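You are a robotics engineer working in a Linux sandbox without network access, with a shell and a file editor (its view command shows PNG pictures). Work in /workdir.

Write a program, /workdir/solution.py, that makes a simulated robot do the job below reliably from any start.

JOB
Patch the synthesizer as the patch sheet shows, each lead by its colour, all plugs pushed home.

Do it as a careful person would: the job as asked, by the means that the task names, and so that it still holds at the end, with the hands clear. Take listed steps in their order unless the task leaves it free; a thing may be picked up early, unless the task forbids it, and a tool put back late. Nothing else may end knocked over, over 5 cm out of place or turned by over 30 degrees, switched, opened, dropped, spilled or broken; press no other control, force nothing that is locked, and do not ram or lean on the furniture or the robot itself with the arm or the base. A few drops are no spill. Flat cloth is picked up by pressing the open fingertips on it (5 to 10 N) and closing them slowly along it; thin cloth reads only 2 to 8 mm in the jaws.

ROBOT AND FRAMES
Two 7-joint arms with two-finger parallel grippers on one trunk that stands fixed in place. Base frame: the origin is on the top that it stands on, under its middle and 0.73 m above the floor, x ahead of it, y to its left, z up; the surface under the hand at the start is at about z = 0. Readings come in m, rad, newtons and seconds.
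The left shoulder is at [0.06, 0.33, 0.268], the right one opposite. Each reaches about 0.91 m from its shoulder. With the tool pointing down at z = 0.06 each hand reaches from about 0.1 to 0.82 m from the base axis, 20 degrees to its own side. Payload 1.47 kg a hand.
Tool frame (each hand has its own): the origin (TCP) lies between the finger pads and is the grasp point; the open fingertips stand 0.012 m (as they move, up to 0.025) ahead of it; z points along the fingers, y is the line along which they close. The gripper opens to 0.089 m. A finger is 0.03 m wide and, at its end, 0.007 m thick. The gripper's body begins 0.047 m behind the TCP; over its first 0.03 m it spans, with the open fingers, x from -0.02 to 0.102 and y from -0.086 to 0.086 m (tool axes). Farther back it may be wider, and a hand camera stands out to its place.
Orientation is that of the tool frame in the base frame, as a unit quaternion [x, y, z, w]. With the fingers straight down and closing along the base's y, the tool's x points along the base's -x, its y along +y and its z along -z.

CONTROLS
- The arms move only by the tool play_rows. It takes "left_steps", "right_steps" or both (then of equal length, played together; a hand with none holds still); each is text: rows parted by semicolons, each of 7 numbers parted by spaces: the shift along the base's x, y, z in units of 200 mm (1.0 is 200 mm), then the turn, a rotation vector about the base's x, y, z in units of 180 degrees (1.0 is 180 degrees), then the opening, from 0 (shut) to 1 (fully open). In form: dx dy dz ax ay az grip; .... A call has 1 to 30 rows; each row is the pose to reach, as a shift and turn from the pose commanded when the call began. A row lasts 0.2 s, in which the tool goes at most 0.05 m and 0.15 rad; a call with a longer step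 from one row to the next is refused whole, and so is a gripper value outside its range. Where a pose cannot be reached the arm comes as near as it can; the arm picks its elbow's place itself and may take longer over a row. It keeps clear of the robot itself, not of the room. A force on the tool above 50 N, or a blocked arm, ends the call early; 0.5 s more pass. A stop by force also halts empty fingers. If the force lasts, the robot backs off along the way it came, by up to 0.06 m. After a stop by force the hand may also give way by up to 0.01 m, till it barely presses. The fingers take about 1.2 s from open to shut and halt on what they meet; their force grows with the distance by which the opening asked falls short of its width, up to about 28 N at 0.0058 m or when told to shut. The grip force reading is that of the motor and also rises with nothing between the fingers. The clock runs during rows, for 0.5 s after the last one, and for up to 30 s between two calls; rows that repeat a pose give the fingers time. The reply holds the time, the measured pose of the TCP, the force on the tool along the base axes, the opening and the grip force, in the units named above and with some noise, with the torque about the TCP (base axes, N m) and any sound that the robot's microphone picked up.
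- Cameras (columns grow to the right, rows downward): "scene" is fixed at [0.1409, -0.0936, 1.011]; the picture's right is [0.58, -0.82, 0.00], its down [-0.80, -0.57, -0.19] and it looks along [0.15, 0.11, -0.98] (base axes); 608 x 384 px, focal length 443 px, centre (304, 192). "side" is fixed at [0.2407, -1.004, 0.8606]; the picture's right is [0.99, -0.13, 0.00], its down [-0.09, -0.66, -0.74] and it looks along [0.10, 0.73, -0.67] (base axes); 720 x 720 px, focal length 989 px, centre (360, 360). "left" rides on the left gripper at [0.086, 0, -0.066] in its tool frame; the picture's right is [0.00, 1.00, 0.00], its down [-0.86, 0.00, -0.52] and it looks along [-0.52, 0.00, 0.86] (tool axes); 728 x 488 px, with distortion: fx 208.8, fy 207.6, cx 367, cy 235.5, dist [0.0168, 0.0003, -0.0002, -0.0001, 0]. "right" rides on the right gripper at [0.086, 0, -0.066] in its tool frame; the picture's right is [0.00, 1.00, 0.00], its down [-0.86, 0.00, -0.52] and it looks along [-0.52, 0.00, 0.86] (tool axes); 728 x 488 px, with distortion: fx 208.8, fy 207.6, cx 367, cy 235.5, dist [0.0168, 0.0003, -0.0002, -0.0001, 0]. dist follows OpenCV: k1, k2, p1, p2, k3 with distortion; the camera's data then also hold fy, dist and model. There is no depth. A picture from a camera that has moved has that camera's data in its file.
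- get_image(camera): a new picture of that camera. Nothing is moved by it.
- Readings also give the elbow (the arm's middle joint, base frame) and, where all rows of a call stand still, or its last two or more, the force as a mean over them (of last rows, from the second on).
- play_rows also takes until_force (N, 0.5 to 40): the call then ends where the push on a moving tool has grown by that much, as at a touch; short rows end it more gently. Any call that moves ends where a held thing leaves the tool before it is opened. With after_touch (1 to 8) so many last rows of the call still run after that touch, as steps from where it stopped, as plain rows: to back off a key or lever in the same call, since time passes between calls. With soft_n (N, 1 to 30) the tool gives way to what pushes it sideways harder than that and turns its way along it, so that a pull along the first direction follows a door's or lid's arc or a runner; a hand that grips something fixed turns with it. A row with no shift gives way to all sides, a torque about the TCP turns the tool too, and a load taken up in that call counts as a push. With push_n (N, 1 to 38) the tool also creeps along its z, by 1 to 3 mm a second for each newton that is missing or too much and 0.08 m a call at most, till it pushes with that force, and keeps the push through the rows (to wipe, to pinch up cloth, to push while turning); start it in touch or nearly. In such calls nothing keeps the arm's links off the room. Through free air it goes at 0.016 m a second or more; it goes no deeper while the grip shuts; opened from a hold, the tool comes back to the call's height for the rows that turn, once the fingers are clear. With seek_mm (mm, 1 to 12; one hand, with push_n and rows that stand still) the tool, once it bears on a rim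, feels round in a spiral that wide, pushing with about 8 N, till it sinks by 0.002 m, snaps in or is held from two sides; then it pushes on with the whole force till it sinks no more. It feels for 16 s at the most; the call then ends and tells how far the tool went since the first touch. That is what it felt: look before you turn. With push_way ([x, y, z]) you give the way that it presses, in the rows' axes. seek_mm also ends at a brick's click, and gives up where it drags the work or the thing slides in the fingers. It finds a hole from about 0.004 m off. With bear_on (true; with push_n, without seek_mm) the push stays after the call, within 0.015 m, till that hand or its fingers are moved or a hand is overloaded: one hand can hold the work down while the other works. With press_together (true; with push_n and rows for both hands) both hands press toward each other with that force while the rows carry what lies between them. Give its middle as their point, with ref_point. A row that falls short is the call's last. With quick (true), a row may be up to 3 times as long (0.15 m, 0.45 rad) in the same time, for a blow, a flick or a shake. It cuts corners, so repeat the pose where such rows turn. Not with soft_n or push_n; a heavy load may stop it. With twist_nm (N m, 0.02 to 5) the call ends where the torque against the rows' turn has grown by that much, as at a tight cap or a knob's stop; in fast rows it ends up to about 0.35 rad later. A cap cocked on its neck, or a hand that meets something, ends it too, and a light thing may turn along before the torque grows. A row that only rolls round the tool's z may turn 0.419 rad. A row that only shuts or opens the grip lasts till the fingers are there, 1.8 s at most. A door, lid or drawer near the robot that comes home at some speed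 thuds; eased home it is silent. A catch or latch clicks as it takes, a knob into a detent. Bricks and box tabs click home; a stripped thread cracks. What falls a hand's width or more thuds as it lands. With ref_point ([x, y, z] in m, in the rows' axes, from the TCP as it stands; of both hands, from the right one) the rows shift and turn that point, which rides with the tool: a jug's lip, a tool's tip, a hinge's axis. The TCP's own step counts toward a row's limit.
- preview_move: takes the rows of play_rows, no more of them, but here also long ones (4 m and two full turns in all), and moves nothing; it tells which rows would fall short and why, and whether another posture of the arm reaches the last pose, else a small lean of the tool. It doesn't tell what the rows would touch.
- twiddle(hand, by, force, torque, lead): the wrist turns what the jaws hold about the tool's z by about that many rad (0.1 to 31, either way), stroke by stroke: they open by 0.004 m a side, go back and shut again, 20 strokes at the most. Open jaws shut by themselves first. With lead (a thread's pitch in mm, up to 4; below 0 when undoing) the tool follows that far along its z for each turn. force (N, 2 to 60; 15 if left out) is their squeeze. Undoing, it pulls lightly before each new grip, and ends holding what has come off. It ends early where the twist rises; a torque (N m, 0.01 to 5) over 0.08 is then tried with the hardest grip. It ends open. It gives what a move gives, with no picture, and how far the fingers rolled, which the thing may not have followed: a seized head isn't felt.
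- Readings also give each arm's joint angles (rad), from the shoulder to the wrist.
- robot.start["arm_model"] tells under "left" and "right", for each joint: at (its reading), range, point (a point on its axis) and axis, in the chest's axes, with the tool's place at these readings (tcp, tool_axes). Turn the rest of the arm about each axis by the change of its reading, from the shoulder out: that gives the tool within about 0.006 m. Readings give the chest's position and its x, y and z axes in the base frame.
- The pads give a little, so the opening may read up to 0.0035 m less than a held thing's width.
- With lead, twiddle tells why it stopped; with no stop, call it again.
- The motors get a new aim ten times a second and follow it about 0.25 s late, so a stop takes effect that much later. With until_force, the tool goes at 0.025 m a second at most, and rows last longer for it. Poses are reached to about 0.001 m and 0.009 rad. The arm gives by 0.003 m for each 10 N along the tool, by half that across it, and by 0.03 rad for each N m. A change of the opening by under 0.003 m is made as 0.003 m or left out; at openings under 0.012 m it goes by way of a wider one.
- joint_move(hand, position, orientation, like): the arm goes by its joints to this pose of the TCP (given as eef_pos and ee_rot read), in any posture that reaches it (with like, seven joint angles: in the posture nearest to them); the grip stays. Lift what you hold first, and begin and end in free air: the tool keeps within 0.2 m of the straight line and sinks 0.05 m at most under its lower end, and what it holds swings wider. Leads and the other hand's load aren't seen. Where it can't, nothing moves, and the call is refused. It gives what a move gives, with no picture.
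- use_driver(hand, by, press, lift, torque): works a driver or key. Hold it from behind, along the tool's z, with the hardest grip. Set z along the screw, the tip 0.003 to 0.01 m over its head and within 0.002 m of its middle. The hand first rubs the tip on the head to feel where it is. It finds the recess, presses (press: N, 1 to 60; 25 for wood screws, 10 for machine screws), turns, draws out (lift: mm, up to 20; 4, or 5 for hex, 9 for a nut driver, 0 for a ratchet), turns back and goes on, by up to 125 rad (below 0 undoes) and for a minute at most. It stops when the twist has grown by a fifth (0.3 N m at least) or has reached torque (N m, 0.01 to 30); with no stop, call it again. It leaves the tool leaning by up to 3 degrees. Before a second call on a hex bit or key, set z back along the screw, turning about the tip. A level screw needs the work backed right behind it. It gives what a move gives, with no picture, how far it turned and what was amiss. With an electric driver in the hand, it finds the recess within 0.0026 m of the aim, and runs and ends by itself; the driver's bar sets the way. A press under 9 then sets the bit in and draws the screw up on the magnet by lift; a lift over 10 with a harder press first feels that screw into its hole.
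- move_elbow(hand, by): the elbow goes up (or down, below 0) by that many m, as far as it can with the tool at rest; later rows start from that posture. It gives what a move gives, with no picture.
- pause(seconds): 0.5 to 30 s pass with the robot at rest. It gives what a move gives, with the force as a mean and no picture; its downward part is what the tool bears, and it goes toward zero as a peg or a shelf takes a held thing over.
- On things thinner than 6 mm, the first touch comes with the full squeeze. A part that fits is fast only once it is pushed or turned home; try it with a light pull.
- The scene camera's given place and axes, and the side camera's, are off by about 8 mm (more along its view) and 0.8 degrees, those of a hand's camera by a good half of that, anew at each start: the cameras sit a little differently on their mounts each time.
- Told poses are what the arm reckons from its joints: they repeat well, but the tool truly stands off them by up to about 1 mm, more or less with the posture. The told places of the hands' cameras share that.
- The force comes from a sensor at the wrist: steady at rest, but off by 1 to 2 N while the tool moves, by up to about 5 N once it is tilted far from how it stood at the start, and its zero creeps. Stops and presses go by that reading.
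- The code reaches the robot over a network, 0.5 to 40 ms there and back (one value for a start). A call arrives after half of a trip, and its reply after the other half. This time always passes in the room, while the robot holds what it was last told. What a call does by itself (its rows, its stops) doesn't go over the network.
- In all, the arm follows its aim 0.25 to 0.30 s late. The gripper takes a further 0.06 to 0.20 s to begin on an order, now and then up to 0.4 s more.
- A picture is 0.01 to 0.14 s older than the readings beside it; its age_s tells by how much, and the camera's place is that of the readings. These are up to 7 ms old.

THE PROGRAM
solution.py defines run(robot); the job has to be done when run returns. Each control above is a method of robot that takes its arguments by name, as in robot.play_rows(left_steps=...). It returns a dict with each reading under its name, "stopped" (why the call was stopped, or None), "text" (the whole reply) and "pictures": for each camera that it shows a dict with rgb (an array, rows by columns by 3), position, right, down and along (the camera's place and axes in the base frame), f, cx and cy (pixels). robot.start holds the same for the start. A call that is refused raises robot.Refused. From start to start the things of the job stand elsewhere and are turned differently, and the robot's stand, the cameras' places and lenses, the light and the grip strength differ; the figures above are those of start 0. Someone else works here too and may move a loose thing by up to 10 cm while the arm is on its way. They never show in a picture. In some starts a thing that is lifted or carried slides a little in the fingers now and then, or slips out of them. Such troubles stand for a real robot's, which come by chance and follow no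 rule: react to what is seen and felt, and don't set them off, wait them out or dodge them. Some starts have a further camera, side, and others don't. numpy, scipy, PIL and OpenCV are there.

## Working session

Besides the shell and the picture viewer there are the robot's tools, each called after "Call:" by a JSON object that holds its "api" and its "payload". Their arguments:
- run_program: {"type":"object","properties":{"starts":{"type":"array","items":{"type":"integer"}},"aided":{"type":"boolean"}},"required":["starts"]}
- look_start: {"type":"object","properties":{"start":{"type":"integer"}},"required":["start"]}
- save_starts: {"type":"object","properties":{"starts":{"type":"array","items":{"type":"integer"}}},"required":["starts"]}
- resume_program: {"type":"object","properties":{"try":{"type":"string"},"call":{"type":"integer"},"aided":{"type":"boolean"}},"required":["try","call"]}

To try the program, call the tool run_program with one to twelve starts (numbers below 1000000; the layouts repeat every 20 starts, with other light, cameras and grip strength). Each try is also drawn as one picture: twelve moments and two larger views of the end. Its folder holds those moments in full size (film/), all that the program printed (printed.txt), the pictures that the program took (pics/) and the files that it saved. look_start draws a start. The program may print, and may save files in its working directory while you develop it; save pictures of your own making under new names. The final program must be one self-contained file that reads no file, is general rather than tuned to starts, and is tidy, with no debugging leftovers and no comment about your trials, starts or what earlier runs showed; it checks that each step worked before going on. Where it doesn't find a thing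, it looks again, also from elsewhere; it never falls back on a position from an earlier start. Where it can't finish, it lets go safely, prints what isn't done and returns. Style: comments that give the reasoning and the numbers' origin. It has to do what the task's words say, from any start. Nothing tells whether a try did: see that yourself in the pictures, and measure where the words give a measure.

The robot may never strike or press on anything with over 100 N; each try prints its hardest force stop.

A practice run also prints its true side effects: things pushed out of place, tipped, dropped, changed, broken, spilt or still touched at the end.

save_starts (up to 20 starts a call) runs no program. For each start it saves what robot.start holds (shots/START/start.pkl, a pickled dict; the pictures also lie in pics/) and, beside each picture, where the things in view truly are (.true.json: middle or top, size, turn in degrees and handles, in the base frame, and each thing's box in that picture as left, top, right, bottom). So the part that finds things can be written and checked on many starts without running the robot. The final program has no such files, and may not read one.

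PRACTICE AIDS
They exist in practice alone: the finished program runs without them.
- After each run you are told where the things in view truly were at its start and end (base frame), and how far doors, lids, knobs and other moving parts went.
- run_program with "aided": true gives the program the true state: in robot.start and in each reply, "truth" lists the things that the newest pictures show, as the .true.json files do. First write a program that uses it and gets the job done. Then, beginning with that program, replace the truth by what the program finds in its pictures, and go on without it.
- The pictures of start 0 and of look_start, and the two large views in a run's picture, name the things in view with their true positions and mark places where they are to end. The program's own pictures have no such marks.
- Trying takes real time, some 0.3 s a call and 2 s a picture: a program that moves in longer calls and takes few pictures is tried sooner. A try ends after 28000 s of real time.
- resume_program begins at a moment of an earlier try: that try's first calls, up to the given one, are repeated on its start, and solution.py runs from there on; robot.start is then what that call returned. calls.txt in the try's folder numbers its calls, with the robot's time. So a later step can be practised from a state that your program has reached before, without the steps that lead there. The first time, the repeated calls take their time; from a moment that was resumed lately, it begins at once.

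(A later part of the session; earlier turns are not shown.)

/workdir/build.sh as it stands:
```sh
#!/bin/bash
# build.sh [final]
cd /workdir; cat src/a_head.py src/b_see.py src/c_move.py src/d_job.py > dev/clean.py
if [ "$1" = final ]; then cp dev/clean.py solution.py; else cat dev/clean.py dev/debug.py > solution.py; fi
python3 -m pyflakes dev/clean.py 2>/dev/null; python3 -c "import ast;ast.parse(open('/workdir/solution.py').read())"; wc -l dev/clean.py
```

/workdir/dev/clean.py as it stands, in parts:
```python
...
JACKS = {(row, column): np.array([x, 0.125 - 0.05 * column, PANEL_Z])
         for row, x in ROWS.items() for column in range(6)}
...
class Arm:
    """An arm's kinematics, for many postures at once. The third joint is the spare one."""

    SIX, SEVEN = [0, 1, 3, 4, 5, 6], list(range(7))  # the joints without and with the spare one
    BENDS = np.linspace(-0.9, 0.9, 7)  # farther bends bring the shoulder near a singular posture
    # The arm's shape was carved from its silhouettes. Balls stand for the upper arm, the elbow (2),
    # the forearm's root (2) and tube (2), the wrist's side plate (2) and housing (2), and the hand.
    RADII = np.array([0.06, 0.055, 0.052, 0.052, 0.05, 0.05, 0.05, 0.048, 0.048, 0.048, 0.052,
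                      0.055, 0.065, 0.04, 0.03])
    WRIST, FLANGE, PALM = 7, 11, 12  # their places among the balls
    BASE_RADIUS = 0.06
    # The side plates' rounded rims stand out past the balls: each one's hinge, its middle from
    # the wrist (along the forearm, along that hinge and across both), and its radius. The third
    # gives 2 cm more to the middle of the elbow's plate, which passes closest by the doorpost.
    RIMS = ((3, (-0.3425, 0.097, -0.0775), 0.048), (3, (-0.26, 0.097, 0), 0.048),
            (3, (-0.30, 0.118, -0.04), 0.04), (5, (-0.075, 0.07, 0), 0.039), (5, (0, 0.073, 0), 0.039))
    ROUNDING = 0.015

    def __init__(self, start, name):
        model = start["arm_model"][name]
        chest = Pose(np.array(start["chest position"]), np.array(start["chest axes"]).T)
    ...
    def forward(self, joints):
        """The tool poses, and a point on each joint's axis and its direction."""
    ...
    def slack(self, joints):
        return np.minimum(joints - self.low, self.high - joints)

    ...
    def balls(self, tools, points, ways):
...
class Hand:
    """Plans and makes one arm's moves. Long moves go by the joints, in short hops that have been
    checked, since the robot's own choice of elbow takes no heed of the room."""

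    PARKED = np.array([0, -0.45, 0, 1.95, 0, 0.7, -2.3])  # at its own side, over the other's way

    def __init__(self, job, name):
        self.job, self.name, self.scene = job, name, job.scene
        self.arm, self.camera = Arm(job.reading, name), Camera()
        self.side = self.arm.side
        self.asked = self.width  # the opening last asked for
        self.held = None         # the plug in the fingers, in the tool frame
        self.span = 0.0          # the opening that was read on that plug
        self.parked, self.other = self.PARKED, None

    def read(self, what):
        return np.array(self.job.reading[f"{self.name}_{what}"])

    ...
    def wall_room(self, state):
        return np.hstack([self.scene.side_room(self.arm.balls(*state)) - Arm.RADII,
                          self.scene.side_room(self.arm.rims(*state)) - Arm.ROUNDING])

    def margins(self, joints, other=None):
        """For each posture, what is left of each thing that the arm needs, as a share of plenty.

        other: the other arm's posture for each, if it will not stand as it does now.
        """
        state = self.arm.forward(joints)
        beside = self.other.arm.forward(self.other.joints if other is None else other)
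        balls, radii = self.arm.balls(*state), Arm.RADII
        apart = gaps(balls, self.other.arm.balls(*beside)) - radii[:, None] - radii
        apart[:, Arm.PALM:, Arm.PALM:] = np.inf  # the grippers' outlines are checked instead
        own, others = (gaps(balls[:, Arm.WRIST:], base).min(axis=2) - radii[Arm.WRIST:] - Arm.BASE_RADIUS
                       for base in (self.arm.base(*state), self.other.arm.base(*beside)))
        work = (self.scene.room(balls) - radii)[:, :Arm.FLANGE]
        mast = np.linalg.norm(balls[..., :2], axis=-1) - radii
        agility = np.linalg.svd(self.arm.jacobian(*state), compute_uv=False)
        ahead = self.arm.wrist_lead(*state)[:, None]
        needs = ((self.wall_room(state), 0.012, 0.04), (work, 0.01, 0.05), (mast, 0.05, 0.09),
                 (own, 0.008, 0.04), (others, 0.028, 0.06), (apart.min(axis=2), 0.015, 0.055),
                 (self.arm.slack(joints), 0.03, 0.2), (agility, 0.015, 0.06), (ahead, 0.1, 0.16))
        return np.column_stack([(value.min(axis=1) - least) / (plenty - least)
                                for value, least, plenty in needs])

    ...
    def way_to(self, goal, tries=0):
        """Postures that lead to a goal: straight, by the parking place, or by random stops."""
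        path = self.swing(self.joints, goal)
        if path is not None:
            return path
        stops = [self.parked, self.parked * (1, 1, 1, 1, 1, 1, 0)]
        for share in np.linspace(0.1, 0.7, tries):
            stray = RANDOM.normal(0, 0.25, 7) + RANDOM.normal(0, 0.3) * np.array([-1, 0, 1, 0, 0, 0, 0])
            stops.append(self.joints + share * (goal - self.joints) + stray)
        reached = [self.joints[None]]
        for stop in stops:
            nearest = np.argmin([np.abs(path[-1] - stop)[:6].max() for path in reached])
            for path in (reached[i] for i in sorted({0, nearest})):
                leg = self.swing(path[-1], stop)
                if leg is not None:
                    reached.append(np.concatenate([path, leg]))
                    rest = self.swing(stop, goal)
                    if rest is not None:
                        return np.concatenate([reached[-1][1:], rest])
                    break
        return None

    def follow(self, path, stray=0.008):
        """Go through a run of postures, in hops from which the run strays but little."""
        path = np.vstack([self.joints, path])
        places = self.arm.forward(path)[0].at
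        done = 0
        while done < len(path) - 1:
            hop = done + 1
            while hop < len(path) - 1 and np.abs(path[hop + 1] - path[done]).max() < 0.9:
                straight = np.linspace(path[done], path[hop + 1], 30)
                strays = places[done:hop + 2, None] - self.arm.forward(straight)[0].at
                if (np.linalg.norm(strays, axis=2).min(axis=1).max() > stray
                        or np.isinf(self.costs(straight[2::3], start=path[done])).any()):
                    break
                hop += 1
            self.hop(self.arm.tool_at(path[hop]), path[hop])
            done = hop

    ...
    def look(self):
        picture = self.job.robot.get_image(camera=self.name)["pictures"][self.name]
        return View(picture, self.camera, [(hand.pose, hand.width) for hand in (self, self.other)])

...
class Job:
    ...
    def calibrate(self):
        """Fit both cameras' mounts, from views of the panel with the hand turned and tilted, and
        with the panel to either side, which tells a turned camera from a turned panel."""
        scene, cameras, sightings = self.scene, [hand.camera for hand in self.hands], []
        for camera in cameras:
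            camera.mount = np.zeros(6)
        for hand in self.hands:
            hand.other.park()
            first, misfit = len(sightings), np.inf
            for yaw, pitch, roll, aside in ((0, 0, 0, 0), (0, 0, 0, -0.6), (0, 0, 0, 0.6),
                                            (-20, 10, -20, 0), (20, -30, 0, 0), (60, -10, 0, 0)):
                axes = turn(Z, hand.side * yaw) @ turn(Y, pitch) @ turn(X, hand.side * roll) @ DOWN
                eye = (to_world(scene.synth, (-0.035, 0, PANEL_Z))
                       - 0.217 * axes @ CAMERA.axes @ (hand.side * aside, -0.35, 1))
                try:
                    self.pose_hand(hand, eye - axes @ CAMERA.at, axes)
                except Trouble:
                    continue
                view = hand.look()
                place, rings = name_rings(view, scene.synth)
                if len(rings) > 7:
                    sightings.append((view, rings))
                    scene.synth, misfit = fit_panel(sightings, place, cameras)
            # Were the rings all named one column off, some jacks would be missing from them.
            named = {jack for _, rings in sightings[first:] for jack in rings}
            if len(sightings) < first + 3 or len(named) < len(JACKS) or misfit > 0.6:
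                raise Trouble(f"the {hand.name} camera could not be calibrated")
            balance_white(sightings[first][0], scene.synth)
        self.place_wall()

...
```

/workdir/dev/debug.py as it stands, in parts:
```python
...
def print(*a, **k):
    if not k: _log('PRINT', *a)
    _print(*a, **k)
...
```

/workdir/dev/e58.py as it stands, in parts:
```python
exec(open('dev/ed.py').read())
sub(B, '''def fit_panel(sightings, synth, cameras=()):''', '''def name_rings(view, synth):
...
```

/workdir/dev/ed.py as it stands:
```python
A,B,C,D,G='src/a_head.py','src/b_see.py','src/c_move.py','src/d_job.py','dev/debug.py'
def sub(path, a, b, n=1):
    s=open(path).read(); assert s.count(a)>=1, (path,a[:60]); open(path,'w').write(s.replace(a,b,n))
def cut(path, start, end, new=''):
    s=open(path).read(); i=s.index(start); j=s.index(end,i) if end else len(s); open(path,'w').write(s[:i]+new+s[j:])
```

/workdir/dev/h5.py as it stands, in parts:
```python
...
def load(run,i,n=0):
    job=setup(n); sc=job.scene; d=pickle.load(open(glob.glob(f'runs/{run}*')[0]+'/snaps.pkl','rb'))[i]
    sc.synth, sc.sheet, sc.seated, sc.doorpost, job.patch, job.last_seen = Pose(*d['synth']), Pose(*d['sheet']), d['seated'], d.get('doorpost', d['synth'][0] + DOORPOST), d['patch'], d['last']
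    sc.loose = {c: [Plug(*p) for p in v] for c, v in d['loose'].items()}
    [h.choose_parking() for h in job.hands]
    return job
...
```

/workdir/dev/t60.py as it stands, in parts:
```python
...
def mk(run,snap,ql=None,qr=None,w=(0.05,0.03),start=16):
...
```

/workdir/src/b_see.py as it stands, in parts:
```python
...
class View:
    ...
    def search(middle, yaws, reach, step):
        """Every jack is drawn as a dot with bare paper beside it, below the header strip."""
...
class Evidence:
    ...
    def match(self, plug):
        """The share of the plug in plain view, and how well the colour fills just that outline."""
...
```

```bash
cd /workdir && cat dev/t60.py | head -30; cat > dev/t71.py <<'EOF'
exec(open('dev/t60.py').read().split("if __name__")[0])
import re,glob
rows=[]
for f in sorted(glob.glob('runs/03[1-9]*/log.txt')+glob.glob('runs/04[0-6]*/log.txt')):
    prev={}
    for l in open(f):
        m=re.search(r'(joint|play_) ([lr]) #(\d+) t(\d+) \[(.*?)\] q \[(.*?)\] (dq[\d.]+)?',l)
        if m:
            q=np.array(m[6].split(),float); h=m[2]
            if m[7] and h in prev: rows.append((f[5:17],h,int(m[3]),prev[h],q,float(m[7][2:]),'stopped' in l))
            prev[h]=q
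        m=re.search(r"REFUSED joint_move \{'hand': '(.).*'like': \[(.*?)\]",l)
        if m and m[1] in prev: rows.append((f[5:17],m[1],-1,prev[m[1]],np.array(eval(m[2])),9,False))
pickle.dump(rows,open('dev/hops.pkl','wb'))
print(len(rows)); 
for r in rows:
    if r[5]>0.2: print(r[0],r[1],r[2],r[3].round(2),r[4].round(2),r[5],r[6])
EOF
python3 dev/t71.py 2>&1 | tail -60 | cut -c1-170
```

```text
import pickle,sys
exec(open('dev/clean.py').read())
np.set_printoptions(precision=3,suppress=True,linewidth=200)
def mk(run,snap,ql=None,qr=None,w=(0.05,0.03),start=16):
    st=pickle.load(open('shots/%d/start.pkl'%start,'rb'))
    class R:
        class Refused(Exception): pass
    R.start=st
    job=Job(R); d=pickle.load(open('runs/%s/snaps.pkl'%run,'rb'))[snap]; sc=job.scene
    sc.synth, sc.sheet, sc.seated, sc.doorpost, job.patch, job.last_seen = Pose(*d['synth']), Pose(*d['sheet']), d['seated'], d['doorpost'], d['patch'], d['last']
    sc.loose = {c: [Plug(*p) for p in v] for c, v in d['loose'].items()}
    job.reading=dict(st)
    for h in job.hands: h.choose_parking()
    for h,q,ww in zip(job.hands,(ql,qr),w): setq(h,h.parked if q is None else q,ww)
    return job
def setq(h,q,w=None):
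    r=h.job.reading; t=h.arm.tool_at(np.array(q,float))
    r[h.name+'_joint angles']=list(q); r[h.name+'_eef_pos']=list(t.at); r[h.name+'_ee_rot']=list(Rotation.from_matrix(t.axes).as_quat())
    if w is not None: r[h.name+'_gripper_width']=w
if __name__=='__main__':
    job=mk('038_start356',8,[-0.07,-0.52,0,2.28,0,1.37,2.55])
    h=job.left
    print(h.parked,h.arm.low,h.arm.high,h.headroom(h.pose))
    def hop(pose,j): print('hop',pose.at,j); setq(h,j)
    h.hop=hop
    print(h.swing(h.joints,h.parked) is None)
    h.park()
046_start565 l 1625 [-0.74 -0.03  0.81  2.22  0.14  1.9  -3.03] [-0.39 -0.03  0.47  2.22  0.14  1.9  -3.02] 0.39 False
046_start565 l 1626 [-0.39 -0.03  0.47  2.22  0.14  1.9  -3.02] [ 0.51 -0.03 -0.43  2.22  0.13  1.9  -3.  ] 0.23 False
046_start565 l 1995 [ 0.63 -0.21  0.01  2.26 -0.28  1.01 -1.84] [ 0.41  0.02 -0.24  2.05  0.01  1.08 -1.93] 0.24 False
046_start565 l 2459 [ 0.2  -0.34  0.04  2.2   0.11  0.92 -0.45] [ 0.1  -0.37  0.05  2.26  0.08  0.86 -1.06] 0.26 True
046_start565 l 2460 [ 0.1  -0.37  0.05  2.26  0.08  0.86 -1.06] [ 0.08 -0.4   0.01  2.41  0.02  0.78 -1.68] 0.36 True
046_start565 l 2476 [-0.93 -0.03  0.7   2.65  2.54  0.36 -2.34] [-0.93 -0.03  0.7   2.65  2.54  0.36 -2.34] 0.4 False
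046_start565 l 2478 [-0.94  0.02  0.69  2.65  2.6   0.38 -2.44] [-0.93  0.02  0.69  2.65  2.6   0.38 -2.44] 0.74 False
046_start565 l 2479 [-0.93  0.02  0.69  2.65  2.6   0.38 -2.44] [-0.56  0.01  0.32  2.65  2.6   0.39 -2.43] 0.92 False
046_start565 l 2514 [ 0.38  0.    0.06  1.96 -0.24  1.31 -1.05] [ 0.09 -0.05 -0.24  2.08  0.27  1.16 -1.83] 0.24 False
046_start565 l 2850 [ 0.27 -0.06 -0.15  2.12  0.03  0.96  1.61] [ 0.14  0.01 -0.24  2.07  0.2   0.86  2.41] 0.24 False
046_start565 r 2884 [ 0.8  -0.13  0.04  1.94 -0.31  0.74 -1.55] [ 0.95  0.    0.28  1.94 -0.48  0.76 -1.18] 0.28 False
046_start565 l 2968 [-0.95  0.01  0.85  2.72  0.07  1.22  2.94] [-0.95  0.01  0.85  2.72  0.07  1.22  2.94] 0.55 False
046_start565 l 3152 [ 1.   -0.    0.04  2.   -0.23  1.68 -1.47] [ 0.7  -0.02 -0.21  1.92  0.04  1.82 -1.  ] 0.21 False
046_start565 l 3200 [ 1.   -0.01  0.04  2.01 -0.23  1.67 -1.47] [ 0.71 -0.03 -0.21  1.93  0.04  1.81 -1.  ] 0.21 False
046_start565 l 3248 [ 1.   -0.    0.04  2.   -0.23  1.68 -1.47] [ 0.71 -0.02 -0.21  1.92  0.04  1.81 -1.  ] 0.21 False
046_start565 l 3422 [-0.26 -0.12  0.06  2.33  0.62  0.62  1.96] [-0.08  0.04  0.29  1.88 -0.09  1.47  2.86] 0.29 False
046_start565 l 3533 [-0.02  0.04 -0.06  1.99 -0.04  1.63 -1.64] [ 0.44 -0.03  0.4   2.09 -0.26  1.5  -1.01] 0.43 False
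046_start565 l 3975 [-0.42 -0.03  0.32  2.72  0.09  1.26  2.94] [-0.42 -0.03  0.32  2.72  0.09  1.26  2.94] 0.28 False
046_start565 l 3997 [ 1.   -0.    0.03  2.   -0.23  1.68 -1.47] [ 0.72 -0.02 -0.21  1.92  0.04  1.82 -0.99] 0.21 False
046_start565 l 4070 [ 0.43 -0.14  0.    2.11 -0.08  1.47 -2.28] [ 0.25  0.   -0.22  1.92  0.14  1.44 -2.62] 0.22 False
046_start565 l 4178 [ 0.56  0.1   0.1   1.85 -0.2   1.68 -1.92] [ 0.13  0.02 -0.28  1.94  0.15  1.74 -1.81] 0.28 False
046_start566 r 358 [ 0.46 -0.22  0.01  1.84  0.    0.94 -2.07] [ 0.66  0.    0.27  1.71  0.    1.18 -1.84] 0.26 False
046_start566 r 445 [ 0.13 -0.09 -0.02  1.99  0.21  2.09 -2.88] [ 0.14  0.02 -0.01  2.2   0.2   1.78 -2.94] 0.31 False
046_start567 r 501 [ 0.16 -0.09 -0.01  1.98  0.2   2.09 -2.89] [ 0.16  0.02 -0.    2.2   0.19  1.78 -2.94] 0.3 False
046_start567 r 509 [-0.33 -0.02  0.6   2.51  0.21  1.22 -2.84] [-0.33 -0.02  0.6   2.51  0.21  1.22 -2.84] 0.6 False
046_start568 l 11 [-0.29  0.11  0.89  1.98  0.32  1.18 -3.  ] [ 0.22 -0.    0.7   2.12 -0.14  1.15 -2.12] 0.26 False
046_start568 l 191 [ 0.31 -0.09  0.83  2.46 -0.2   1.04 -1.16] [ 0.93 -0.06  0.21  2.46 -0.25  1.05 -1.12] 0.21 False
046_start568 r 370 [ 0.47 -0.21  0.01  1.82  0.03  0.97 -2.07] [ 0.69  0.03  0.29  1.71  0.03  1.24 -1.83] 0.28 False
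046_start568 r 451 [ 0.12 -0.09 -0.03  1.99  0.2   2.09 -2.89] [ 0.12  0.02 -0.02  2.21  0.18  1.78 -2.95] 0.33 False
046_start569 r 75 [ 0.38 -0.03 -0.34  2.37  0.14  1.75 -3.  ] [ 0.38  0.02 -0.34  2.39  0.15  1.68 -3.03] 0.64 False
046_start569 l 294 [0.46 0.   0.28 1.73 0.4  1.64 2.76] [0.46 0.   0.28 1.73 0.4  1.64 2.76] 0.28 False
046_start569 r 506 [ 0.52 -0.06 -0.28  2.26  0.19  1.88 -2.94] [ 0.52  0.02 -0.27  2.33  0.2   1.74 -2.98] 0.57 False
046_start569 l 616 [ 0.48 -0.22  0.01  1.83  0.04  0.96 -2.1 ] [ 0.7   0.01  0.28  1.7   0.08  1.23 -1.89] 0.28 False
046_start569 l 653 [ 0.36 -0.19  0.01  1.86  0.07  0.84 -1.44] [ 0.51  0.07  0.24  1.76  0.1   0.97 -0.55] 0.23 False
046_start570 l 8 [ 1.04  0.26  0.03  1.72 -0.01  1.16 -2.07] [ 1.25 -0.01 -0.56  2.12  0.36  1.11 -2.92] 0.24 False
046_start570 l 9 [ 1.25 -0.01 -0.56  2.12  0.36  1.11 -2.92] [ 1.23 -0.03 -0.58  2.16  0.41  1.1  -3.02] 0.32 False
046_start570 r 73 [-0.87  0.    0.95  2.58  0.11  1.3  -2.95] [-0.86  0.    0.95  2.58  0.11  1.3  -2.95] 0.81 False
046_start570 r 74 [-0.86  0.    0.95  2.58  0.11  1.3  -2.95] [-0.86  0.    0.95  2.58  0.11  1.3  -2.95] 0.95 False
046_start570 r 156 [0.62 0.04 0.26 1.92 0.31 1.35 2.62] [0.62 0.04 0.26 1.92 0.31 1.35 2.62] 0.26 False
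046_start570 r 158 [ 0.75  0.01  0.39  1.99 -0.    1.14  2.71] [ 0.75  0.01  0.39  1.99 -0.    1.14  2.71] 0.39 False
046_start570 l 198 [-0.1  -0.06  0.23  2.43  0.18  1.63 -2.91] [-0.1  -0.06  0.23  2.43  0.18  1.63 -2.91] 0.23 False
046_start570 l 206 [ 0.44  0.01 -0.22  2.59  0.23  1.3  -2.8 ] [ 0.44  0.01 -0.22  2.59  0.23  1.3  -2.8 ] 0.52 False
046_start570 r 444 [ 0.94  0.02  0.28  1.84 -0.21  1.08  1.8 ] [ 0.94  0.01  0.28  1.84 -0.21  1.08  1.8 ] 0.28 False
046_start570 r 516 [ 0.46 -0.08 -0.29  2.29  0.14  1.88 -2.97] [ 0.46 -0.   -0.29  2.35  0.14  1.75 -3.01] 0.59 False
046_start570 l 609 [ 0.31 -0.12  0.18  1.69  0.18  1.03 -0.71] [0.45 0.06 0.36 1.56 0.1  1.18 0.2 ] 0.27 False
046_start573 l 11 [-0.3   0.12  0.9   1.98  0.31  1.19 -3.  ] [ 0.24 -0.    0.68  2.11 -0.14  1.15 -2.12] 0.23 False
046_start573 r 449 [ 0.12 -0.09 -0.03  1.98  0.2   2.09 -2.89] [ 0.12  0.02 -0.02  2.21  0.18  1.78 -2.95] 0.33 False
046_start576 l 369 [ 0.5  -0.25  0.09  0.99  0.34  1.98 -1.36] [ 0.75 -0.39 -0.1   1.17  0.    1.82 -1.41] 0.73 True
046_start576 l 370 [ 0.75 -0.39 -0.1   1.17  0.    1.82 -1.41] [-1.1  -0.69  0.64  1.7   0.86  1.26 -2.6 ] 1.28 False
046_start576 l -1 [ 1.3   0.15  0.04  1.64 -0.16  1.26 -1.7 ] [ 1.33  0.21 -0.    1.89 -0.17  0.95 -1.66] 9 False
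046_start582 l -1 [ 1.08  0.14 -0.04  1.86 -0.15  1.24 -1.  ] [ 0.69 -0.02  0.64  2.19  0.12  0.63 -1.22] 9 False
046_start582 r 33 [ 0.7   0.05  0.09  1.99  0.08  1.13 -1.36] [ 0.65  0.02  0.05  2.03  0.15  1.16 -0.48] 0.35 False
046_start582 r 34 [ 0.65  0.02  0.05  2.03  0.15  1.16 -0.48] [ 0.6  -0.    0.02  2.06  0.22  1.17  0.42] 0.51 False
046_start582 r 36 [-0.1  -0.03  0.63  2.1   0.29  1.2   1.31] [-0.14 -0.05  0.58  2.13  0.36  1.21  2.21] 0.21 False
046_start582 r 176 [ 0.48 -0.02  0.27  1.97  0.29  1.4   2.49] [ 0.48 -0.02  0.27  1.97  0.29  1.4   2.49] 0.27 False
046_start582 l 263 [ 0.53  0.04  0.2   2.5  -0.2   1.13  2.86] [ 0.53  0.04  0.2   2.5  -0.2   1.13  2.86] 0.21 False
046_start582 l 293 [ 1.   -0.03  0.2   1.83 -0.6   0.99  1.74] [ 1.02 -0.02  0.24  1.84 -0.79  1.04  1.9 ] 0.24 False
046_start582 r 430 [ 0.47 -0.15  0.06  1.76 -0.08  1.06 -0.55] [ 0.56 -0.01  0.25  1.67 -0.14  1.22  0.34] 0.24 False
046_start582 r 527 [-0.42 -0.19  0.41  1.94  0.04  1.46 -2.65] [-0.71  0.05  0.68  1.92  0.09  2.22 -3.01] 0.22 False
046_start582 l 675 [ 1.08 -0.09 -0.01  1.74  0.39  1.3   2.15] [ 1.25 -0.02  0.23  1.83  0.76  1.5   1.91] 0.31 False
```

```bash
cd /workdir && cat > dev/t72.py <<'EOF'
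exec(open('dev/t60.py').read().split("if __name__")[0])
rows=pickle.load(open('dev/hops.pkl','rb')); job=mk('046_start576',1)
H={'l':job.left,'r':job.right}
def mast(h,a,b):
    p=np.linspace(a,b,8); balls=H[h].arm.balls(*H[h].arm.forward(p))
    m=np.linalg.norm(balls[...,:2],axis=-1)-Arm.RADII
    i,j=np.unravel_index(m.argmin(),m.shape); return m.min(),j,balls[i,j],balls[...,2].max()
print(len(rows))
M=[mast(r[1],r[3],r[4]) for r in rows]
for r,m in zip(rows,M):
    if r[5]>0.2 and (abs(r[4][1])>0.12 or r[5]>1): print(r[0],r[1],r[2],r[3].round(2),r[4].round(2),r[5],r[6],'mast %.3f ball %d %s top %.2f'%m)
d=np.array([m[0] for m in M]); top=np.array([m[3] for m in M])
print(np.histogram(d,[0,0.05,0.06,0.07,0.08,0.09,0.1,0.12,0.15,0.2,1])[0])
print(np.histogram(top,[0,0.6,0.65,0.7,0.75,0.8,0.85,0.9,0.95,1.0,2])[0])
pickle.dump(M,open('dev/hopsM.pkl','wb'))
EOF
python3 dev/t72.py 2>&1 | cut -c1-200 | grep -v start565
```

```text
34568
032_start100 l 324 [-0.61 -0.81  0.3   2.48  0.44  1.3   2.15] [ 0.36 -1.1   0.14  2.29 -0.57  1.69  2.37] 0.57 False mast 0.159 ball 1 [-0.071  0.202  0.503] top 0.67
038_start356 l 446 [-0.07 -0.52  0.    2.28 -0.    1.37  2.55] [ 0.93 -0.63  0.1   1.51  2.58 -1.27 -0.16] 2.66 True mast 0.171 ball 8 [0.057 0.211 0.794] top 0.82
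038_start356 l 447 [ 0.93 -0.63  0.1   1.51  2.58 -1.27 -0.16] [-0.25 -0.6   0.59  1.58  2.88 -0.32 -1.51] 1.16 False mast 0.115 ball 8 [0.091 0.135 0.767] top 0.82
038_start356 l 448 [-0.25 -0.6   0.59  1.58  2.88 -0.32 -1.51] [-0.17 -0.5   0.71  1.68  2.2  -0.24 -1.2 ] 0.68 False mast 0.123 ball 7 [0.12  0.122 0.706] top 0.78
038_start357 l 360 [-0.61 -0.8   0.3   2.48  0.43  1.3   2.15] [ 0.36 -1.09  0.14  2.29 -0.57  1.69  2.37] 0.57 False mast 0.160 ball 1 [-0.069  0.203  0.505] top 0.67
046_start560 r 341 [ 0.1  -0.11 -0.03  2.04  0.99  1.71  0.71] [ 0.13 -0.21 -0.    2.07  0.83  1.5   0.14] 0.31 True mast 0.223 ball 2 [ 0.043 -0.272  0.566] top 0.62
046_start562 r -1 [-1.19 -0.83  0.16  2.57  0.32  1.98  0.06] [-1.75 -1.01  0.27  2.74  0.53  2.03  0.92] 9 False mast 0.081 ball 1 [ 0.045 -0.128  0.486] top 0.57
046_start576 l 369 [ 0.5  -0.25  0.09  0.99  0.34  1.98 -1.36] [ 0.75 -0.39 -0.1   1.17  0.    1.82 -1.41] 0.73 True mast 0.178 ball 14 [0.202 0.049 0.789] top 0.90
046_start576 l 370 [ 0.75 -0.39 -0.1   1.17  0.    1.82 -1.41] [-1.1  -0.69  0.64  1.7   0.86  1.26 -2.6 ] 1.28 False mast 0.114 ball 1 [0.025 0.167 0.515] top 0.89
046_start576 l -1 [ 1.3   0.15  0.04  1.64 -0.16  1.26 -1.7 ] [ 1.33  0.21 -0.    1.89 -0.17  0.95 -1.66] 9 False mast 0.086 ball 6 [0.135 0.019 0.579] top 0.61
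046_start582 l -1 [ 1.08  0.14 -0.04  1.86 -0.15  1.24 -1.  ] [ 0.69 -0.02  0.64  2.19  0.12  0.63 -1.22] 9 False mast 0.088 ball 6 [0.118 0.07  0.505] top 0.59
[  173    95   109   240   690   814  1754  2371  7256 21066]
[13113 11085  3266  7065    22    10     7     0     0     0]
```

```bash
cd /workdir && cat > dev/t73.py <<'EOF'
import pickle,numpy as np
np.set_printoptions(precision=3,suppress=True,linewidth=200)
rows=pickle.load(open('dev/hops.pkl','rb')); M=pickle.load(open('dev/hopsM.pkl','rb'))
import collections
G=collections.defaultdict(list)
for r,m in zip(rows,M):
    if m[0]<0.1 and r[5]<9 and '565' not in r[0]: G[(r[1],int(m[1]),round(m[2][2]*10)/10)].append((m[0],m[2],r[0],r[2]))
for k in sorted(G):
    g=sorted(G[k],key=lambda e:e[0]); print(k,len(g),'min %.3f'%g[0][0],g[0][1],g[0][2:],'n<.07',sum(e[0]<0.07 for e in g),'n<.085',sum(e[0]<0.085 for e in g))
for r,m in zip(rows,M):
    if r[5]==9: print(r[0],r[1],m)
EOF
python3 dev/t73.py
```

```text
('l', 1, 0.4) 46 min 0.073 [0.093 0.087 0.438] ('045_start470', 227) n<.07 0 n<.085 13
('l', 1, 0.5) 47 min 0.084 [-0.059  0.126  0.45 ] ('032_start115', 241) n<.07 0 n<.085 2
('l', 4, 0.5) 40 min 0.065 [0.112 0.024 0.536] ('032_start116', 275) n<.07 3 n<.085 23
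('l', 4, 0.6) 11 min 0.071 [0.112 0.046 0.557] ('046_start567', 211) n<.07 0 n<.085 3
('l', 5, 0.5) 36 min 0.065 [ 0.115 -0.003  0.545] ('038_start340', 218) n<.07 8 n<.085 10
('l', 5, 0.6) 57 min 0.064 [0.114 0.007 0.551] ('042_start476', 204) n<.07 1 n<.085 16
('l', 6, 0.4) 1 min 0.071 [0.12  0.018 0.413] ('038_start346', 209) n<.07 0 n<.085 1
('l', 6, 0.5) 23 min 0.040 [0.082 0.037 0.487] ('038_start346', 213) n<.07 3 n<.085 6
('l', 6, 0.6) 46 min 0.040 [0.068 0.059 0.557] ('038_start346', 217) n<.07 5 n<.085 12
('l', 6, 0.7) 2 min 0.095 [0.127 0.07  0.657] ('038_start342', 582) n<.07 0 n<.085 0
('l', 9, 0.3) 1 min 0.090 [0.077 0.114 0.339] ('033_start207', 346) n<.07 0 n<.085 0
('l', 9, 0.4) 15 min 0.038 [0.084 0.016 0.4  ] ('044_start471', 134) n<.07 2 n<.085 7
('l', 9, 0.5) 74 min 0.030 [0.076 0.016 0.488] ('044_start471', 137) n<.07 6 n<.085 38
('l', 9, 0.6) 12 min 0.084 [0.046 0.124 0.562] ('031_start89/', 357) n<.07 0 n<.085 6
('l', 9, 0.7) 4 min 0.078 [0.125 0.016 0.669] ('042_start462', 320) n<.07 0 n<.085 4
('l', 10, 0.2) 2 min 0.059 [0.109 0.021 0.25 ] ('042_start463', 332) n<.07 1 n<.085 2
('l', 10, 0.3) 90 min 0.025 [0.07  0.033 0.273] ('033_start219', 340) n<.07 48 n<.085 64
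('l', 10, 0.4) 61 min 0.025 [0.076 0.013 0.366] ('042_start463', 336) n<.07 27 n<.085 53
('l', 10, 0.5) 125 min 0.023 [0.074 0.011 0.48 ] ('042_start463', 339) n<.07 58 n<.085 82
('l', 12, 0.3) 2 min 0.082 [0.102 0.106 0.326] ('034_start103', 73) n<.07 0 n<.085 2
('l', 12, 0.4) 4 min 0.084 [0.102 0.109 0.382] ('034_start103', 74) n<.07 0 n<.085 1
('l', 13, 0.2) 5 min 0.094 [ 0.119 -0.061  0.245] ('033_start103', 1416) n<.07 0 n<.085 0
('l', 13, 0.3) 23 min 0.093 [ 0.118 -0.061  0.32 ] ('033_start103', 1477) n<.07 0 n<.085 0
('l', 14, 0.2) 8 min 0.097 [ 0.126 -0.013  0.207] ('042_start469', 226) n<.07 0 n<.085 0
('l', 14, 0.3) 56 min 0.078 [0.1   0.039 0.344] ('042_start463', 379) n<.07 0 n<.085 3
('l', 14, 0.4) 77 min 0.059 [0.084 0.031 0.398] ('034_start103', 97) n<.07 1 n<.085 22
('r', 1, 0.5) 15 min 0.079 [-0.002 -0.133  0.483] ('046_start562', 592) n<.07 0 n<.085 4
('r', 2, 0.4) 2 min 0.088 [ 0.114 -0.082  0.435] ('032_start103', 457) n<.07 0 n<.085 0
('r', 2, 0.5) 55 min 0.072 [ 0.059 -0.109  0.476] ('038_start342', 66) n<.07 0 n<.085 12
('r', 3, 0.5) 92 min 0.060 [ 0.103 -0.045  0.536] ('031_start82/', 373) n<.07 5 n<.085 40
('r', 3, 0.6) 235 min 0.071 [ 0.115 -0.044  0.564] ('032_start115', 381) n<.07 0 n<.085 52
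('r', 7, 0.4) 8 min 0.045 [ 0.091 -0.019  0.445] ('033_start205', 531) n<.07 2 n<.085 5
('r', 7, 0.5) 92 min 0.038 [ 0.078 -0.035  0.453] ('038_start349', 482) n<.07 8 n<.085 59
('r', 7, 0.6) 17 min 0.057 [ 0.095 -0.046  0.589] ('033_start210', 406) n<.07 2 n<.085 8
('r', 8, 0.3) 9 min 0.048 [ 0.077 -0.058  0.302] ('042_start469', 538) n<.07 3 n<.085 3
('r', 8, 0.4) 100 min 0.006 [ 0.041 -0.036  0.396] ('042_start469', 542) n<.07 38 n<.085 53
('r', 8, 0.5) 76 min 0.002 [ 0.036 -0.035  0.509] ('042_start469', 547) n<.07 33 n<.085 40
('r', 8, 0.6) 25 min 0.062 [ 0.109 -0.012  0.577] ('033_start210', 407) n<.07 2 n<.085 4
('r', 10, 0.2) 2 min 0.079 [ 0.126 -0.035  0.24 ] ('032_start117', 455) n<.07 0 n<.085 2
('r', 10, 0.3) 82 min 0.058 [ 0.11  -0.004  0.285] ('031_start85/', 524) n<.07 9 n<.085 42
('r', 10, 0.4) 35 min 0.034 [ 0.086 -0.01   0.374] ('042_start469', 99) n<.07 17 n<.085 18
('r', 10, 0.5) 179 min 0.029 [0.079 0.016 0.498] ('031_start85/', 531) n<.07 71 n<.085 108
('r', 10, 0.6) 3 min 0.055 [ 0.031 -0.102  0.558] ('046_start570', 604) n<.07 1 n<.085 2
('r', 11, 0.4) 2 min 0.083 [ 0.01  -0.137  0.409] ('032_start116', 585) n<.07 0 n<.085 1
('r', 12, 0.3) 12 min 0.078 [ 0.096 -0.106  0.33 ] ('042_start478', 576) n<.07 0 n<.085 9
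('r', 12, 0.4) 9 min 0.052 [ 0.041 -0.11   0.43 ] ('033_start205', 585) n<.07 1 n<.085 6
('r', 12, 0.5) 3 min 0.064 [ 0.064 -0.112  0.467] ('038_start349', 542) n<.07 1 n<.085 3
('r', 13, 0.3) 2 min 0.084 [ 0.122 -0.018  0.328] ('032_start116', 233) n<.07 0 n<.085 2
('r', 13, 0.4) 1 min 0.077 [ 0.064 -0.097  0.436] ('031_start85/', 589) n<.07 0 n<.085 1
('r', 14, 0.3) 31 min 0.061 [ 0.04  -0.081  0.315] ('033_start205', 582) n<.07 2 n<.085 19
('r', 14, 0.4) 37 min 0.055 [ 0.035 -0.078  0.365] ('036_start219', 52) n<.07 3 n<.085 16
('r', 14, 0.5) 4 min 0.072 [ 0.043 -0.093  0.495] ('033_start205', 586) n<.07 0 n<.085 4
046_start562 r (np.float64(0.08055935526707297), np.int64(1), array([ 0.045, -0.128,  0.486]), np.float64(0.5654943832765035))
046_start565 l (np.float64(0.06668784191112258), np.int64(6), array([0.115, 0.022, 0.583]), np.float64(0.6174576848333356))
046_start576 l (np.float64(0.08629857111651536), np.int64(6), array([0.135, 0.019, 0.579]), np.float64(0.60756739198559))
046_start582 l (np.float64(0.08750978494892979), np.int64(6), array([0.118, 0.07 , 0.505]), np.float64(0.5872905945343474))
```

```bash
cd /workdir && python3 - <<'EOF'
import pickle,glob,numpy as np
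np.set_printoptions(precision=3,suppress=True,linewidth=200)
for s in (0,2,9,16,19):
    d=pickle.load(open(f'shots/{s}/start.pkl','rb'))
    print(s,np.array(d['arm_model']['left']['point'][1]),np.array(d['arm_model']['right']['point'][1]),np.array(d['chest position']),np.array(d['arm_model']['right']['axis'][0]),np.array(d['arm_model']['left']['axis'][0]))
EOF
grep -n " #54[0-8] " runs/042_start469/log.txt | cut -c1-180; sed -n '/    def balls/,/return np.conc/p' src/c_move.py | head -3
```

```text
0 [0.06 0.33 0.  ] [ 0.06 -0.33  0.  ] [ 0.    -0.     0.268] [0. 0. 1.] [ 0.  0. -1.]
2 [0.06 0.33 0.  ] [ 0.06 -0.33  0.  ] [-0.    -0.     0.268] [0. 0. 1.] [ 0.  0. -1.]
9 [0.06 0.33 0.  ] [ 0.06 -0.33  0.  ] [-0.     0.     0.268] [0. 0. 1.] [ 0.  0. -1.]
16 [0.06 0.33 0.  ] [ 0.06 -0.33  0.  ] [-0.    -0.     0.268] [0. 0. 1.] [ 0.  0. -1.]
19 [0.06 0.33 0.  ] [ 0.06 -0.33  0.  ] [0.    0.    0.268] [0. 0. 1.] [ 0.  0. -1.]
856:[1074]     play_ r #540 t1240 [0.2142, -0.0831, 0.1152] q [ 1.32 -0.01  0.17  2.53 -0.67  1.29 -0.5 ]  F [0.3, -0.1, -0.3] w 0.0356 3 
857:[1075]     play_ r #541 t1244 [0.214, -0.0825, 0.2069] q [ 1.32 -0.22  0.19  2.45 -0.6   1.51 -0.68]  F [0.1, 0.1, -0.1] w 0.0356 3 
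858:[1076]     joint r #542 t1246 [0.2145, -0.0824, 0.208] q [ 2.06 -0.24 -0.51  2.43 -0.7   1.6  -0.58] dq0.08 F [0.0, 0.1, 0.0] w 0.0356  
859:[1076]     joint r #543 t1247 [0.2143, -0.0824, 0.2071] q [ 2.39 -0.3  -0.81  2.42 -0.75  1.67 -0.52] dq0.11 F [0.1, -0.2, -0.2] w 0.0356  
860:[1077]     play_ r #544 t1251 [0.2139, -0.0837, 0.2979] q [ 2.36 -0.42 -0.68  2.26 -0.75  1.94 -0.61]  F [0.2, -0.1, -0.2] w 0.0356 3 
861:[1078]     joint r #545 t1252 [0.2138, -0.0838, 0.2979] q [ 2.56 -0.5  -0.83  2.24 -0.79  2.02 -0.53] dq0.12 F [0.6, -0.2, -0.4] w 0.0356  
862:[1078]     play_ r #546 t1254 [0.2139, -0.0833, 0.3211] q [ 2.55 -0.5  -0.79  2.19 -0.79  2.07 -0.57]  F [0.2, -0.3, -0.2] w 0.0356 3 
863:[1079]     joint r #547 t1255 [0.2138, -0.0834, 0.3214] q [ 2.19 -0.38 -0.52  2.21 -0.72  1.95 -0.68] dq0.10 F [0.3, -0.1, -0.2] w 0.0356  
868:[1080]     joint r #548 t1257 [0.2497, -0.0588, 0.325] q [ 1.25 -0.35 -0.13  2.09 -0.21  1.6  -1.42] dq0.04 F [0.1, -0.2, -0.6] w 0.0356  
    def balls(self, tools, points, ways):
        elbow, wrist, forearm = points[:, 3], points[:, 4], self.sense * ways[:, 4]
        hinge, wrist_hinge = ways[:, 3], ways[:, 5]
```

```bash
cd /workdir && cat > dev/t74.py <<'EOF'
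import re,glob,numpy as np
rows=[]
for f in sorted(glob.glob('runs/03[1-9]*/log.txt')+glob.glob('runs/04[0-6]*/log.txt')):
    if '565' in f: continue
    prev={}; ctx=''
    for l in open(f):
        m=re.match(r'\[ *\d+\] ([a-z_]+)',l)
        if m: ctx=m[1]
        m=re.search(r'(joint|play_) ([lr]) #(\d+) t(\d+) .*? F \[(.*?)\] w ([\d.]+)',l)
        if m:
            F=np.array(eval(m[5])); h=m[2]
            if m[1]=='joint' and h in prev: rows.append((np.linalg.norm(F),np.linalg.norm(prev[h]),f[5:17],h,m[3],ctx,m[6]))
            prev[h]=F
a=np.array([r[0] for r in rows]); print(np.histogram(a,[0,1,2,3,4,5,6,8,12,100])[0])
for r in rows:
    if r[0]>4 and r[0]>r[1]+1.5: print('%.1f %.1f'%r[:2],*r[2:])
EOF
python3 dev/t74.py | head -70
```

```text
[20446  9402   914   119    19     6     9     1     2]
4.1 1.7 031_start82/ r 103 leave 0.0252
4.2 1.0 031_start90/ r 331 push_home 0.0255
4.6 1.0 032_start103 r 908 push_home 0.0257
6.1 2.4 032_start103 r 913 leave 0.0252
4.4 0.5 032_start113 r 64 take 0.03
5.6 3.6 033_start210 r 351 push_home 0.0257
5.3 1.0 034_start103 r 452 push_home 0.0257
6.0 1.3 038_start342 r 97 push_home 0.0256
4.3 1.4 038_start353 r 600 push_home 0.0256
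7.2 2.0 038_start353 r 605 leave 0.0248
4.2 0.6 038_start356 r 693 push_home 0.0255
4.7 1.9 042_start462 r 730 push_home 0.0257
6.5 2.2 042_start462 r 735 leave 0.0251
7.7 4.0 042_start463 l 589 regrip 0.0252
11.5 7.7 042_start463 l 590 regrip 0.0248
13.6 11.5 042_start463 l 591 regrip 0.0248
4.1 0.5 042_start463 r 801 push_home 0.0256
5.4 1.2 042_start471 r 600 push_home 0.0256
4.0 1.2 042_start471 r 605 leave 0.026
5.4 0.7 042_start472 r 173 push_home 0.0253
6.7 0.8 046_start560 r 339 regrip 0.0301
19.3 6.7 046_start560 r 340 regrip 0.0304
4.4 2.1 046_start560 l 817 push_home 0.0256
6.3 1.4 046_start562 r 95 push_home 0.0255
6.0 2.0 046_start562 l 508 push_home 0.0255
7.2 2.4 046_start562 l 514 leave 0.0251
6.9 1.7 046_start582 r 105 push_home 0.0252
```

```bash
cd /workdir && ./sm 046_start561 | cut -c1-200 | tail -12; grep -n "snap" runs/046_start561/log.txt | cut -c1-420 | grep -v NOTE; grep -h "at the end" runs/046_start561/printed.txt | cut -c1-100; ls runs/046_start561
```

```text
== 046_start561
0@84 red d-r OUT3 s x push_home snap 
1@205 red g-r regrip IN0 s ssnap 
2@374 green d-l IN3 s ssnap 
3@485 green g-l regrip OUT5 s x push_home snap 
4@673 blue d-l IN2 s ssnap 
5@810 blue g-r regrip OUT0 s x push_home snap 
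6@997 yellow d-r IN5 s ssnap 
7@1109 yellow g-l draw_out 
8@1181 yellow g-l regrip OUT1 s ssnap inspect "All four leads are patched." END 
170:[ 177]     play_ r #92 t196 [0.3642, 0.0031, 0.1281] q [ 0.88  0.07 -0.04  2.27  0.    0.79 -2.32]  F [-2.5, -3.3, 21.5] w 0.0096  ['heard: snap']
282:[ 335]     play_ r #168 t360 [0.3095, 0.1504, 0.1035] q [ 0.98  0.37  0.11  1.94 -0.02  0.81 -0.17]  F [-0.7, -0.2, 1.3] w 0.0152  ['the right tool went since the first touch: [-0.0003, -0.0008, -0.0124]', 'heard: snap', 'stopped in row 5 (right hand): it sank and bears again, or is held from two sides; the commanded pose is now the measured one']
361:[ 442]     play_ l #211 t468 [0.2981, -0.0191, 0.0937] q [ 1.21  0.61  0.12  1.77 -0.64  1.64 -0.45]  F [0.0, 0.1, -0.1] w 0.0152  ['the left tool went since the first touch: [0.001, -0.0003, -0.0171]', 'heard: snap', 'stopped in row 5 (left hand): it sank and bears again, or is held from two sides; the commanded pose is now the measured one']
481:[ 624]     play_ l #296 t659 [0.3635, -0.0994, 0.1278] q [0.94 0.3  0.02 1.97 0.   0.87 2.7 ]  F [0.7, -1.5, 9.4] w 0.0093  ['heard: snap']
563:[ 764]     play_ l #345 t795 [0.2878, 0.0477, 0.098] q [ 1.15 -0.07  0.11  2.67 -1.17  0.88 -0.73]  F [1.5, -0.5, 0.2] w 0.0152  ['the left tool went since the first touch: [0.0001, -0.0004, -0.0145]', 'heard: snap', 'stopped in row 5 (left hand): it sank and bears again, or is held from two sides; the commanded pose is now the measured one']
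683:[ 953]     play_ r #429 t984 [0.364, 0.1522, 0.1285] q [ 0.99  0.42  0.02  1.78 -0.01  0.92  0.32]  F [-0.5, -1.1, 15.3] w 0.0109  ['heard: snap']
761:[1043]     play_ r #476 t1093 [0.2922, -0.0847, 0.0962] q [ 1.07 -0.02  0.15  2.58 -0.87  1.04 -0.7 ]  F [-0.2, -0.7, 1.2] w 0.0152  ['the right tool went since the first touch: [0.0002, 0.0018, -0.0143]', 'heard: snap', 'stopped in row 5 (right hand): it sank and bears again, or is held from two sides; the commanded pose is now the measured one']
939:[1227]     play_ l #595 t1345 [0.3636, 0.1011, 0.1073] q [ 0.58 -0.1   0.07  2.53 -0.01  0.71 -0.56]  F [0.0, 0.0, 0.6] w 0.0149  ['the left tool went since the first touch: [-0.001, 0.0001, -0.0121]', 'heard: snap', 'stopped in row 5 (left hand): it sank and bears again, or is held from two sides; the commanded pose is now the measured one']
calls.txt
film
film.png
log.txt
pics
printed.txt
snaps.pkl
solution.py
views.pkl
```

```bash
cd /workdir && grep -n " 109[0-9]\.\| 110[0-9]\." runs/046_start561/calls.txt; sed -n 755,772p runs/046_start561/log.txt | cut -c1-200; cat > dev/e59.py <<'EOF'
exec(open('dev/ed.py').read())
sub(D, '''            named = {jack for _, rings in sightings[first:] for jack in rings}
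            if len(sightings) < first + 3 or len(named) < len(JACKS) or misfit > 0.6:''',
'''            columns = {column for _, rings in sightings[first:] for _, column in rings}
            if len(sightings) < first + 3 or len(columns) < 6 or misfit > 0.6:''')
sub(D, 'one column off, some jacks would be missing from them.', 'one column off, an end column would be missing from them.')
sub(C, '''        needs = ((self.wall_room(state), 0.012, 0.04), (work, 0.01, 0.05), (mast, 0.05, 0.09),
                 (own, 0.008, 0.04), (others, 0.028, 0.06), (apart.min(axis=2), 0.015, 0.055),
                 (self.arm.slack(joints), 0.03, 0.2), (agility, 0.015, 0.06), (ahead, 0.1, 0.16))
''','''        needs = ((self.wall_room(state), 0.012, 0.04), (work, 0.01, 0.05), (mast, 0.05, 0.09),
                 (own, 0.008, 0.04), (others, 0.028, 0.06), (apart.min(axis=2), 0.015, 0.055),
                 (self.arm.slack(joints), 0.03, 0.2), (agility, 0.015, 0.06), (ahead, 0.1, 0.16),
                 (Arm.TOP - balls[..., 2], 0, 0.04))
''')
sub(C, '''    BASE_RADIUS = 0.06
''','''    BASE_RADIUS = 0.06
    TOP = 0.79  # with a ball higher than this, joint_move may take another posture than the one asked
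''')
sub(C, '''    PARKED = np.array([0, -0.45, 0, 1.95, 0, 0.7, -2.3])  # at its own side, over the other's way
''','''    PARKED = np.array([0, -0.45, 0, 1.95, 0, 0.7, -2.3])  # at its own side, over the other's way
    HOP = np.array([0.5, 0.5, 0.5, 0.5, 0.9, 0.9, 0.9])   # the most that each joint turns in a hop
''')
sub(C, "np.abs(path[hop + 1] - path[done]).max() < 0.9:", "(np.abs(path[hop + 1] - path[done]) < self.HOP).all():")
sub(C, '''            if path is not None:
                self.follow(path)
                return
            # There is more room''', '''            if path is not None:
                with contextlib.suppress(Refusal):
                    self.follow(path)
                    return
            # There is more room''')
sub(C, '''                if path is not None:
                    self.follow(path)
                    return self.look()
''', '''                if path is not None:
                    with contextlib.suppress(Refusal):
                        self.follow(path)
                        return self.look()
''')
EOF
python3 dev/e59.py; ./build.sh; cat > dev/t75.py <<'EOF'
exec(open('dev/t60.py').read().split("if __name__")[0])
job=mk('046_start576',1)
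for h in job.hands:
    for q7 in np.linspace(-3,3,13):
        q=h.parked.copy(); q[6]=q7
        print(h.name,q7,h.arm.balls(*h.arm.forward(q))[0,:,2].max().round(3),end='; ')
    print()
EOF
python3 dev/t75.py; cat dev/clean.py > solution.py; cat >> solution.py <<'EOF'

def run(robot):
    return
EOF
```

```text
542:542 1093.0 s play_rows
543:543 1094.4 s play_rows
544:544 1095.1 s joint_move
545:545 1096.5 s play_rows
546:546 1096.5 s get_image
547:547 1098.7 s play_rows
548:548 1103.5 s play_rows
549:549 1105.1 s joint_move
550:550 1109.8 s play_rows
[1020]     play_ r #473 t1075 [0.2913, -0.0882, 0.1321] q [ 1.07 -0.25  0.07  2.67 -0.76  0.94 -0.95]  F [-0.4, -0.2, 0.0] w 0.0152 4 
[1025]     play_ r #474 t1080 [0.2918, -0.0877, 0.1205] q [ 1.06 -0.22  0.08  2.67 -0.79  0.91 -0.92]  F [-0.1, 2.4, 2.0] w 0.0152 8 
[1025]   <- find_hole 6.9s True
[1029]   NOTE t1083 ['the right tool went since the first touch: [0.0003, 0.0004, -0.0073]', 'stopped in row 5 (right hand): it sank and bears again, or is held from two sides; the commanded pose is n
[1029]     play_ r #475 t1083 [0.2919, -0.087, 0.1112] q [ 1.06 -0.17  0.09  2.66 -0.82  0.92 -0.86]  F [0.8, 2.1, -1.6] w 0.0152  ['the right tool went since the first touch: [0.0003, 0.0004, -0.0073
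[1043]   NOTE t1093 ['the right tool went since the first touch: [0.0002, 0.0018, -0.0143]', 'heard: snap', 'stopped in row 5 (right hand): it sank and bears again, or is held from two sides; the comm
[1043]     play_ r #476 t1093 [0.2922, -0.0847, 0.0962] q [ 1.07 -0.02  0.15  2.58 -0.87  1.04 -0.7 ]  F [-0.2, -0.7, 1.2] w 0.0152  ['the right tool went since the first touch: [0.0002, 0.0018, -0.01
[1044]     play_ r #477 t1094 [0.292, -0.0848, 0.0965] q [ 1.07 -0.02  0.15  2.58 -0.87  1.04 -0.7 ]  F [-0.9, -1.0, 1.9] w 0.0257  
[1044] leave yellow
[1044]     joint r #478 t1095 [0.2921, -0.0847, 0.1047] q [ 1.07 -0.04  0.15  2.58 -0.86  1.05 -0.73] dq0.03 F [-0.4, -0.3, 0.0] w 0.026  
[1045]     play_ r #479 t1096 [0.2921, -0.0848, 0.1046] q [ 1.07 -0.04  0.15  2.58 -0.86  1.05 -0.73]  F [-0.4, -0.2, 0.0] w 0.036  
[1045]     view 66 right [ 0.195 -0.021  0.097]
[1046]     play_ r #480 t1099 [0.2622, -0.0667, 0.1172] q [ 1.12 -0.05  0.21  2.54 -0.77  1.13 -0.72]  F [-0.3, -0.2, 0.0] w 0.036 3 
[1048]     play_ r #481 t1104 [0.2623, -0.0666, 0.2157] q [ 1.13 -0.26  0.22  2.45 -0.65  1.34 -0.94]  F [-0.4, -0.2, 0.1] w 0.036 3 
[1048]     joint r #482 t1105 [0.2623, -0.067, 0.2161] q [ 1.94 -0.3  -0.52  2.43 -0.79  1.48 -0.81] dq0.08 F [-0.5, -0.1, 0.3] w 0.036  
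[1050]     play_ r #483 t1110 [0.2622, -0.0671, 0.3143] q [ 1.94 -0.39 -0.45  2.24 -0.77  1.74 -0.94]  F [-0.5, -0.2, 0.1] w 0.036 3 
[1050]      TRUTH []
[1050]      TRUTH []
2222 dev/clean.py
left -3.0 0.714; left -2.5 0.714; left -2.0 0.714; left -1.5 0.714; left -1.0 0.714; left -0.5 0.714; left 0.0 0.714; left 0.5 0.714; left 1.0 0.714; left 1.5 0.714; left 2.0 0.714; left 2.5 0.714; left 3.0 0.714; 
right -3.0 0.714; right -2.5 0.714; right -2.0 0.714; right -1.5 0.714; right -1.0 0.714; right -0.5 0.714; right 0.0 0.714; right 0.5 0.714; right 1.0 0.714; right 1.5 0.714; right 2.0 0.714; right 2.5 0.714; right 3.0 0.714; 
```

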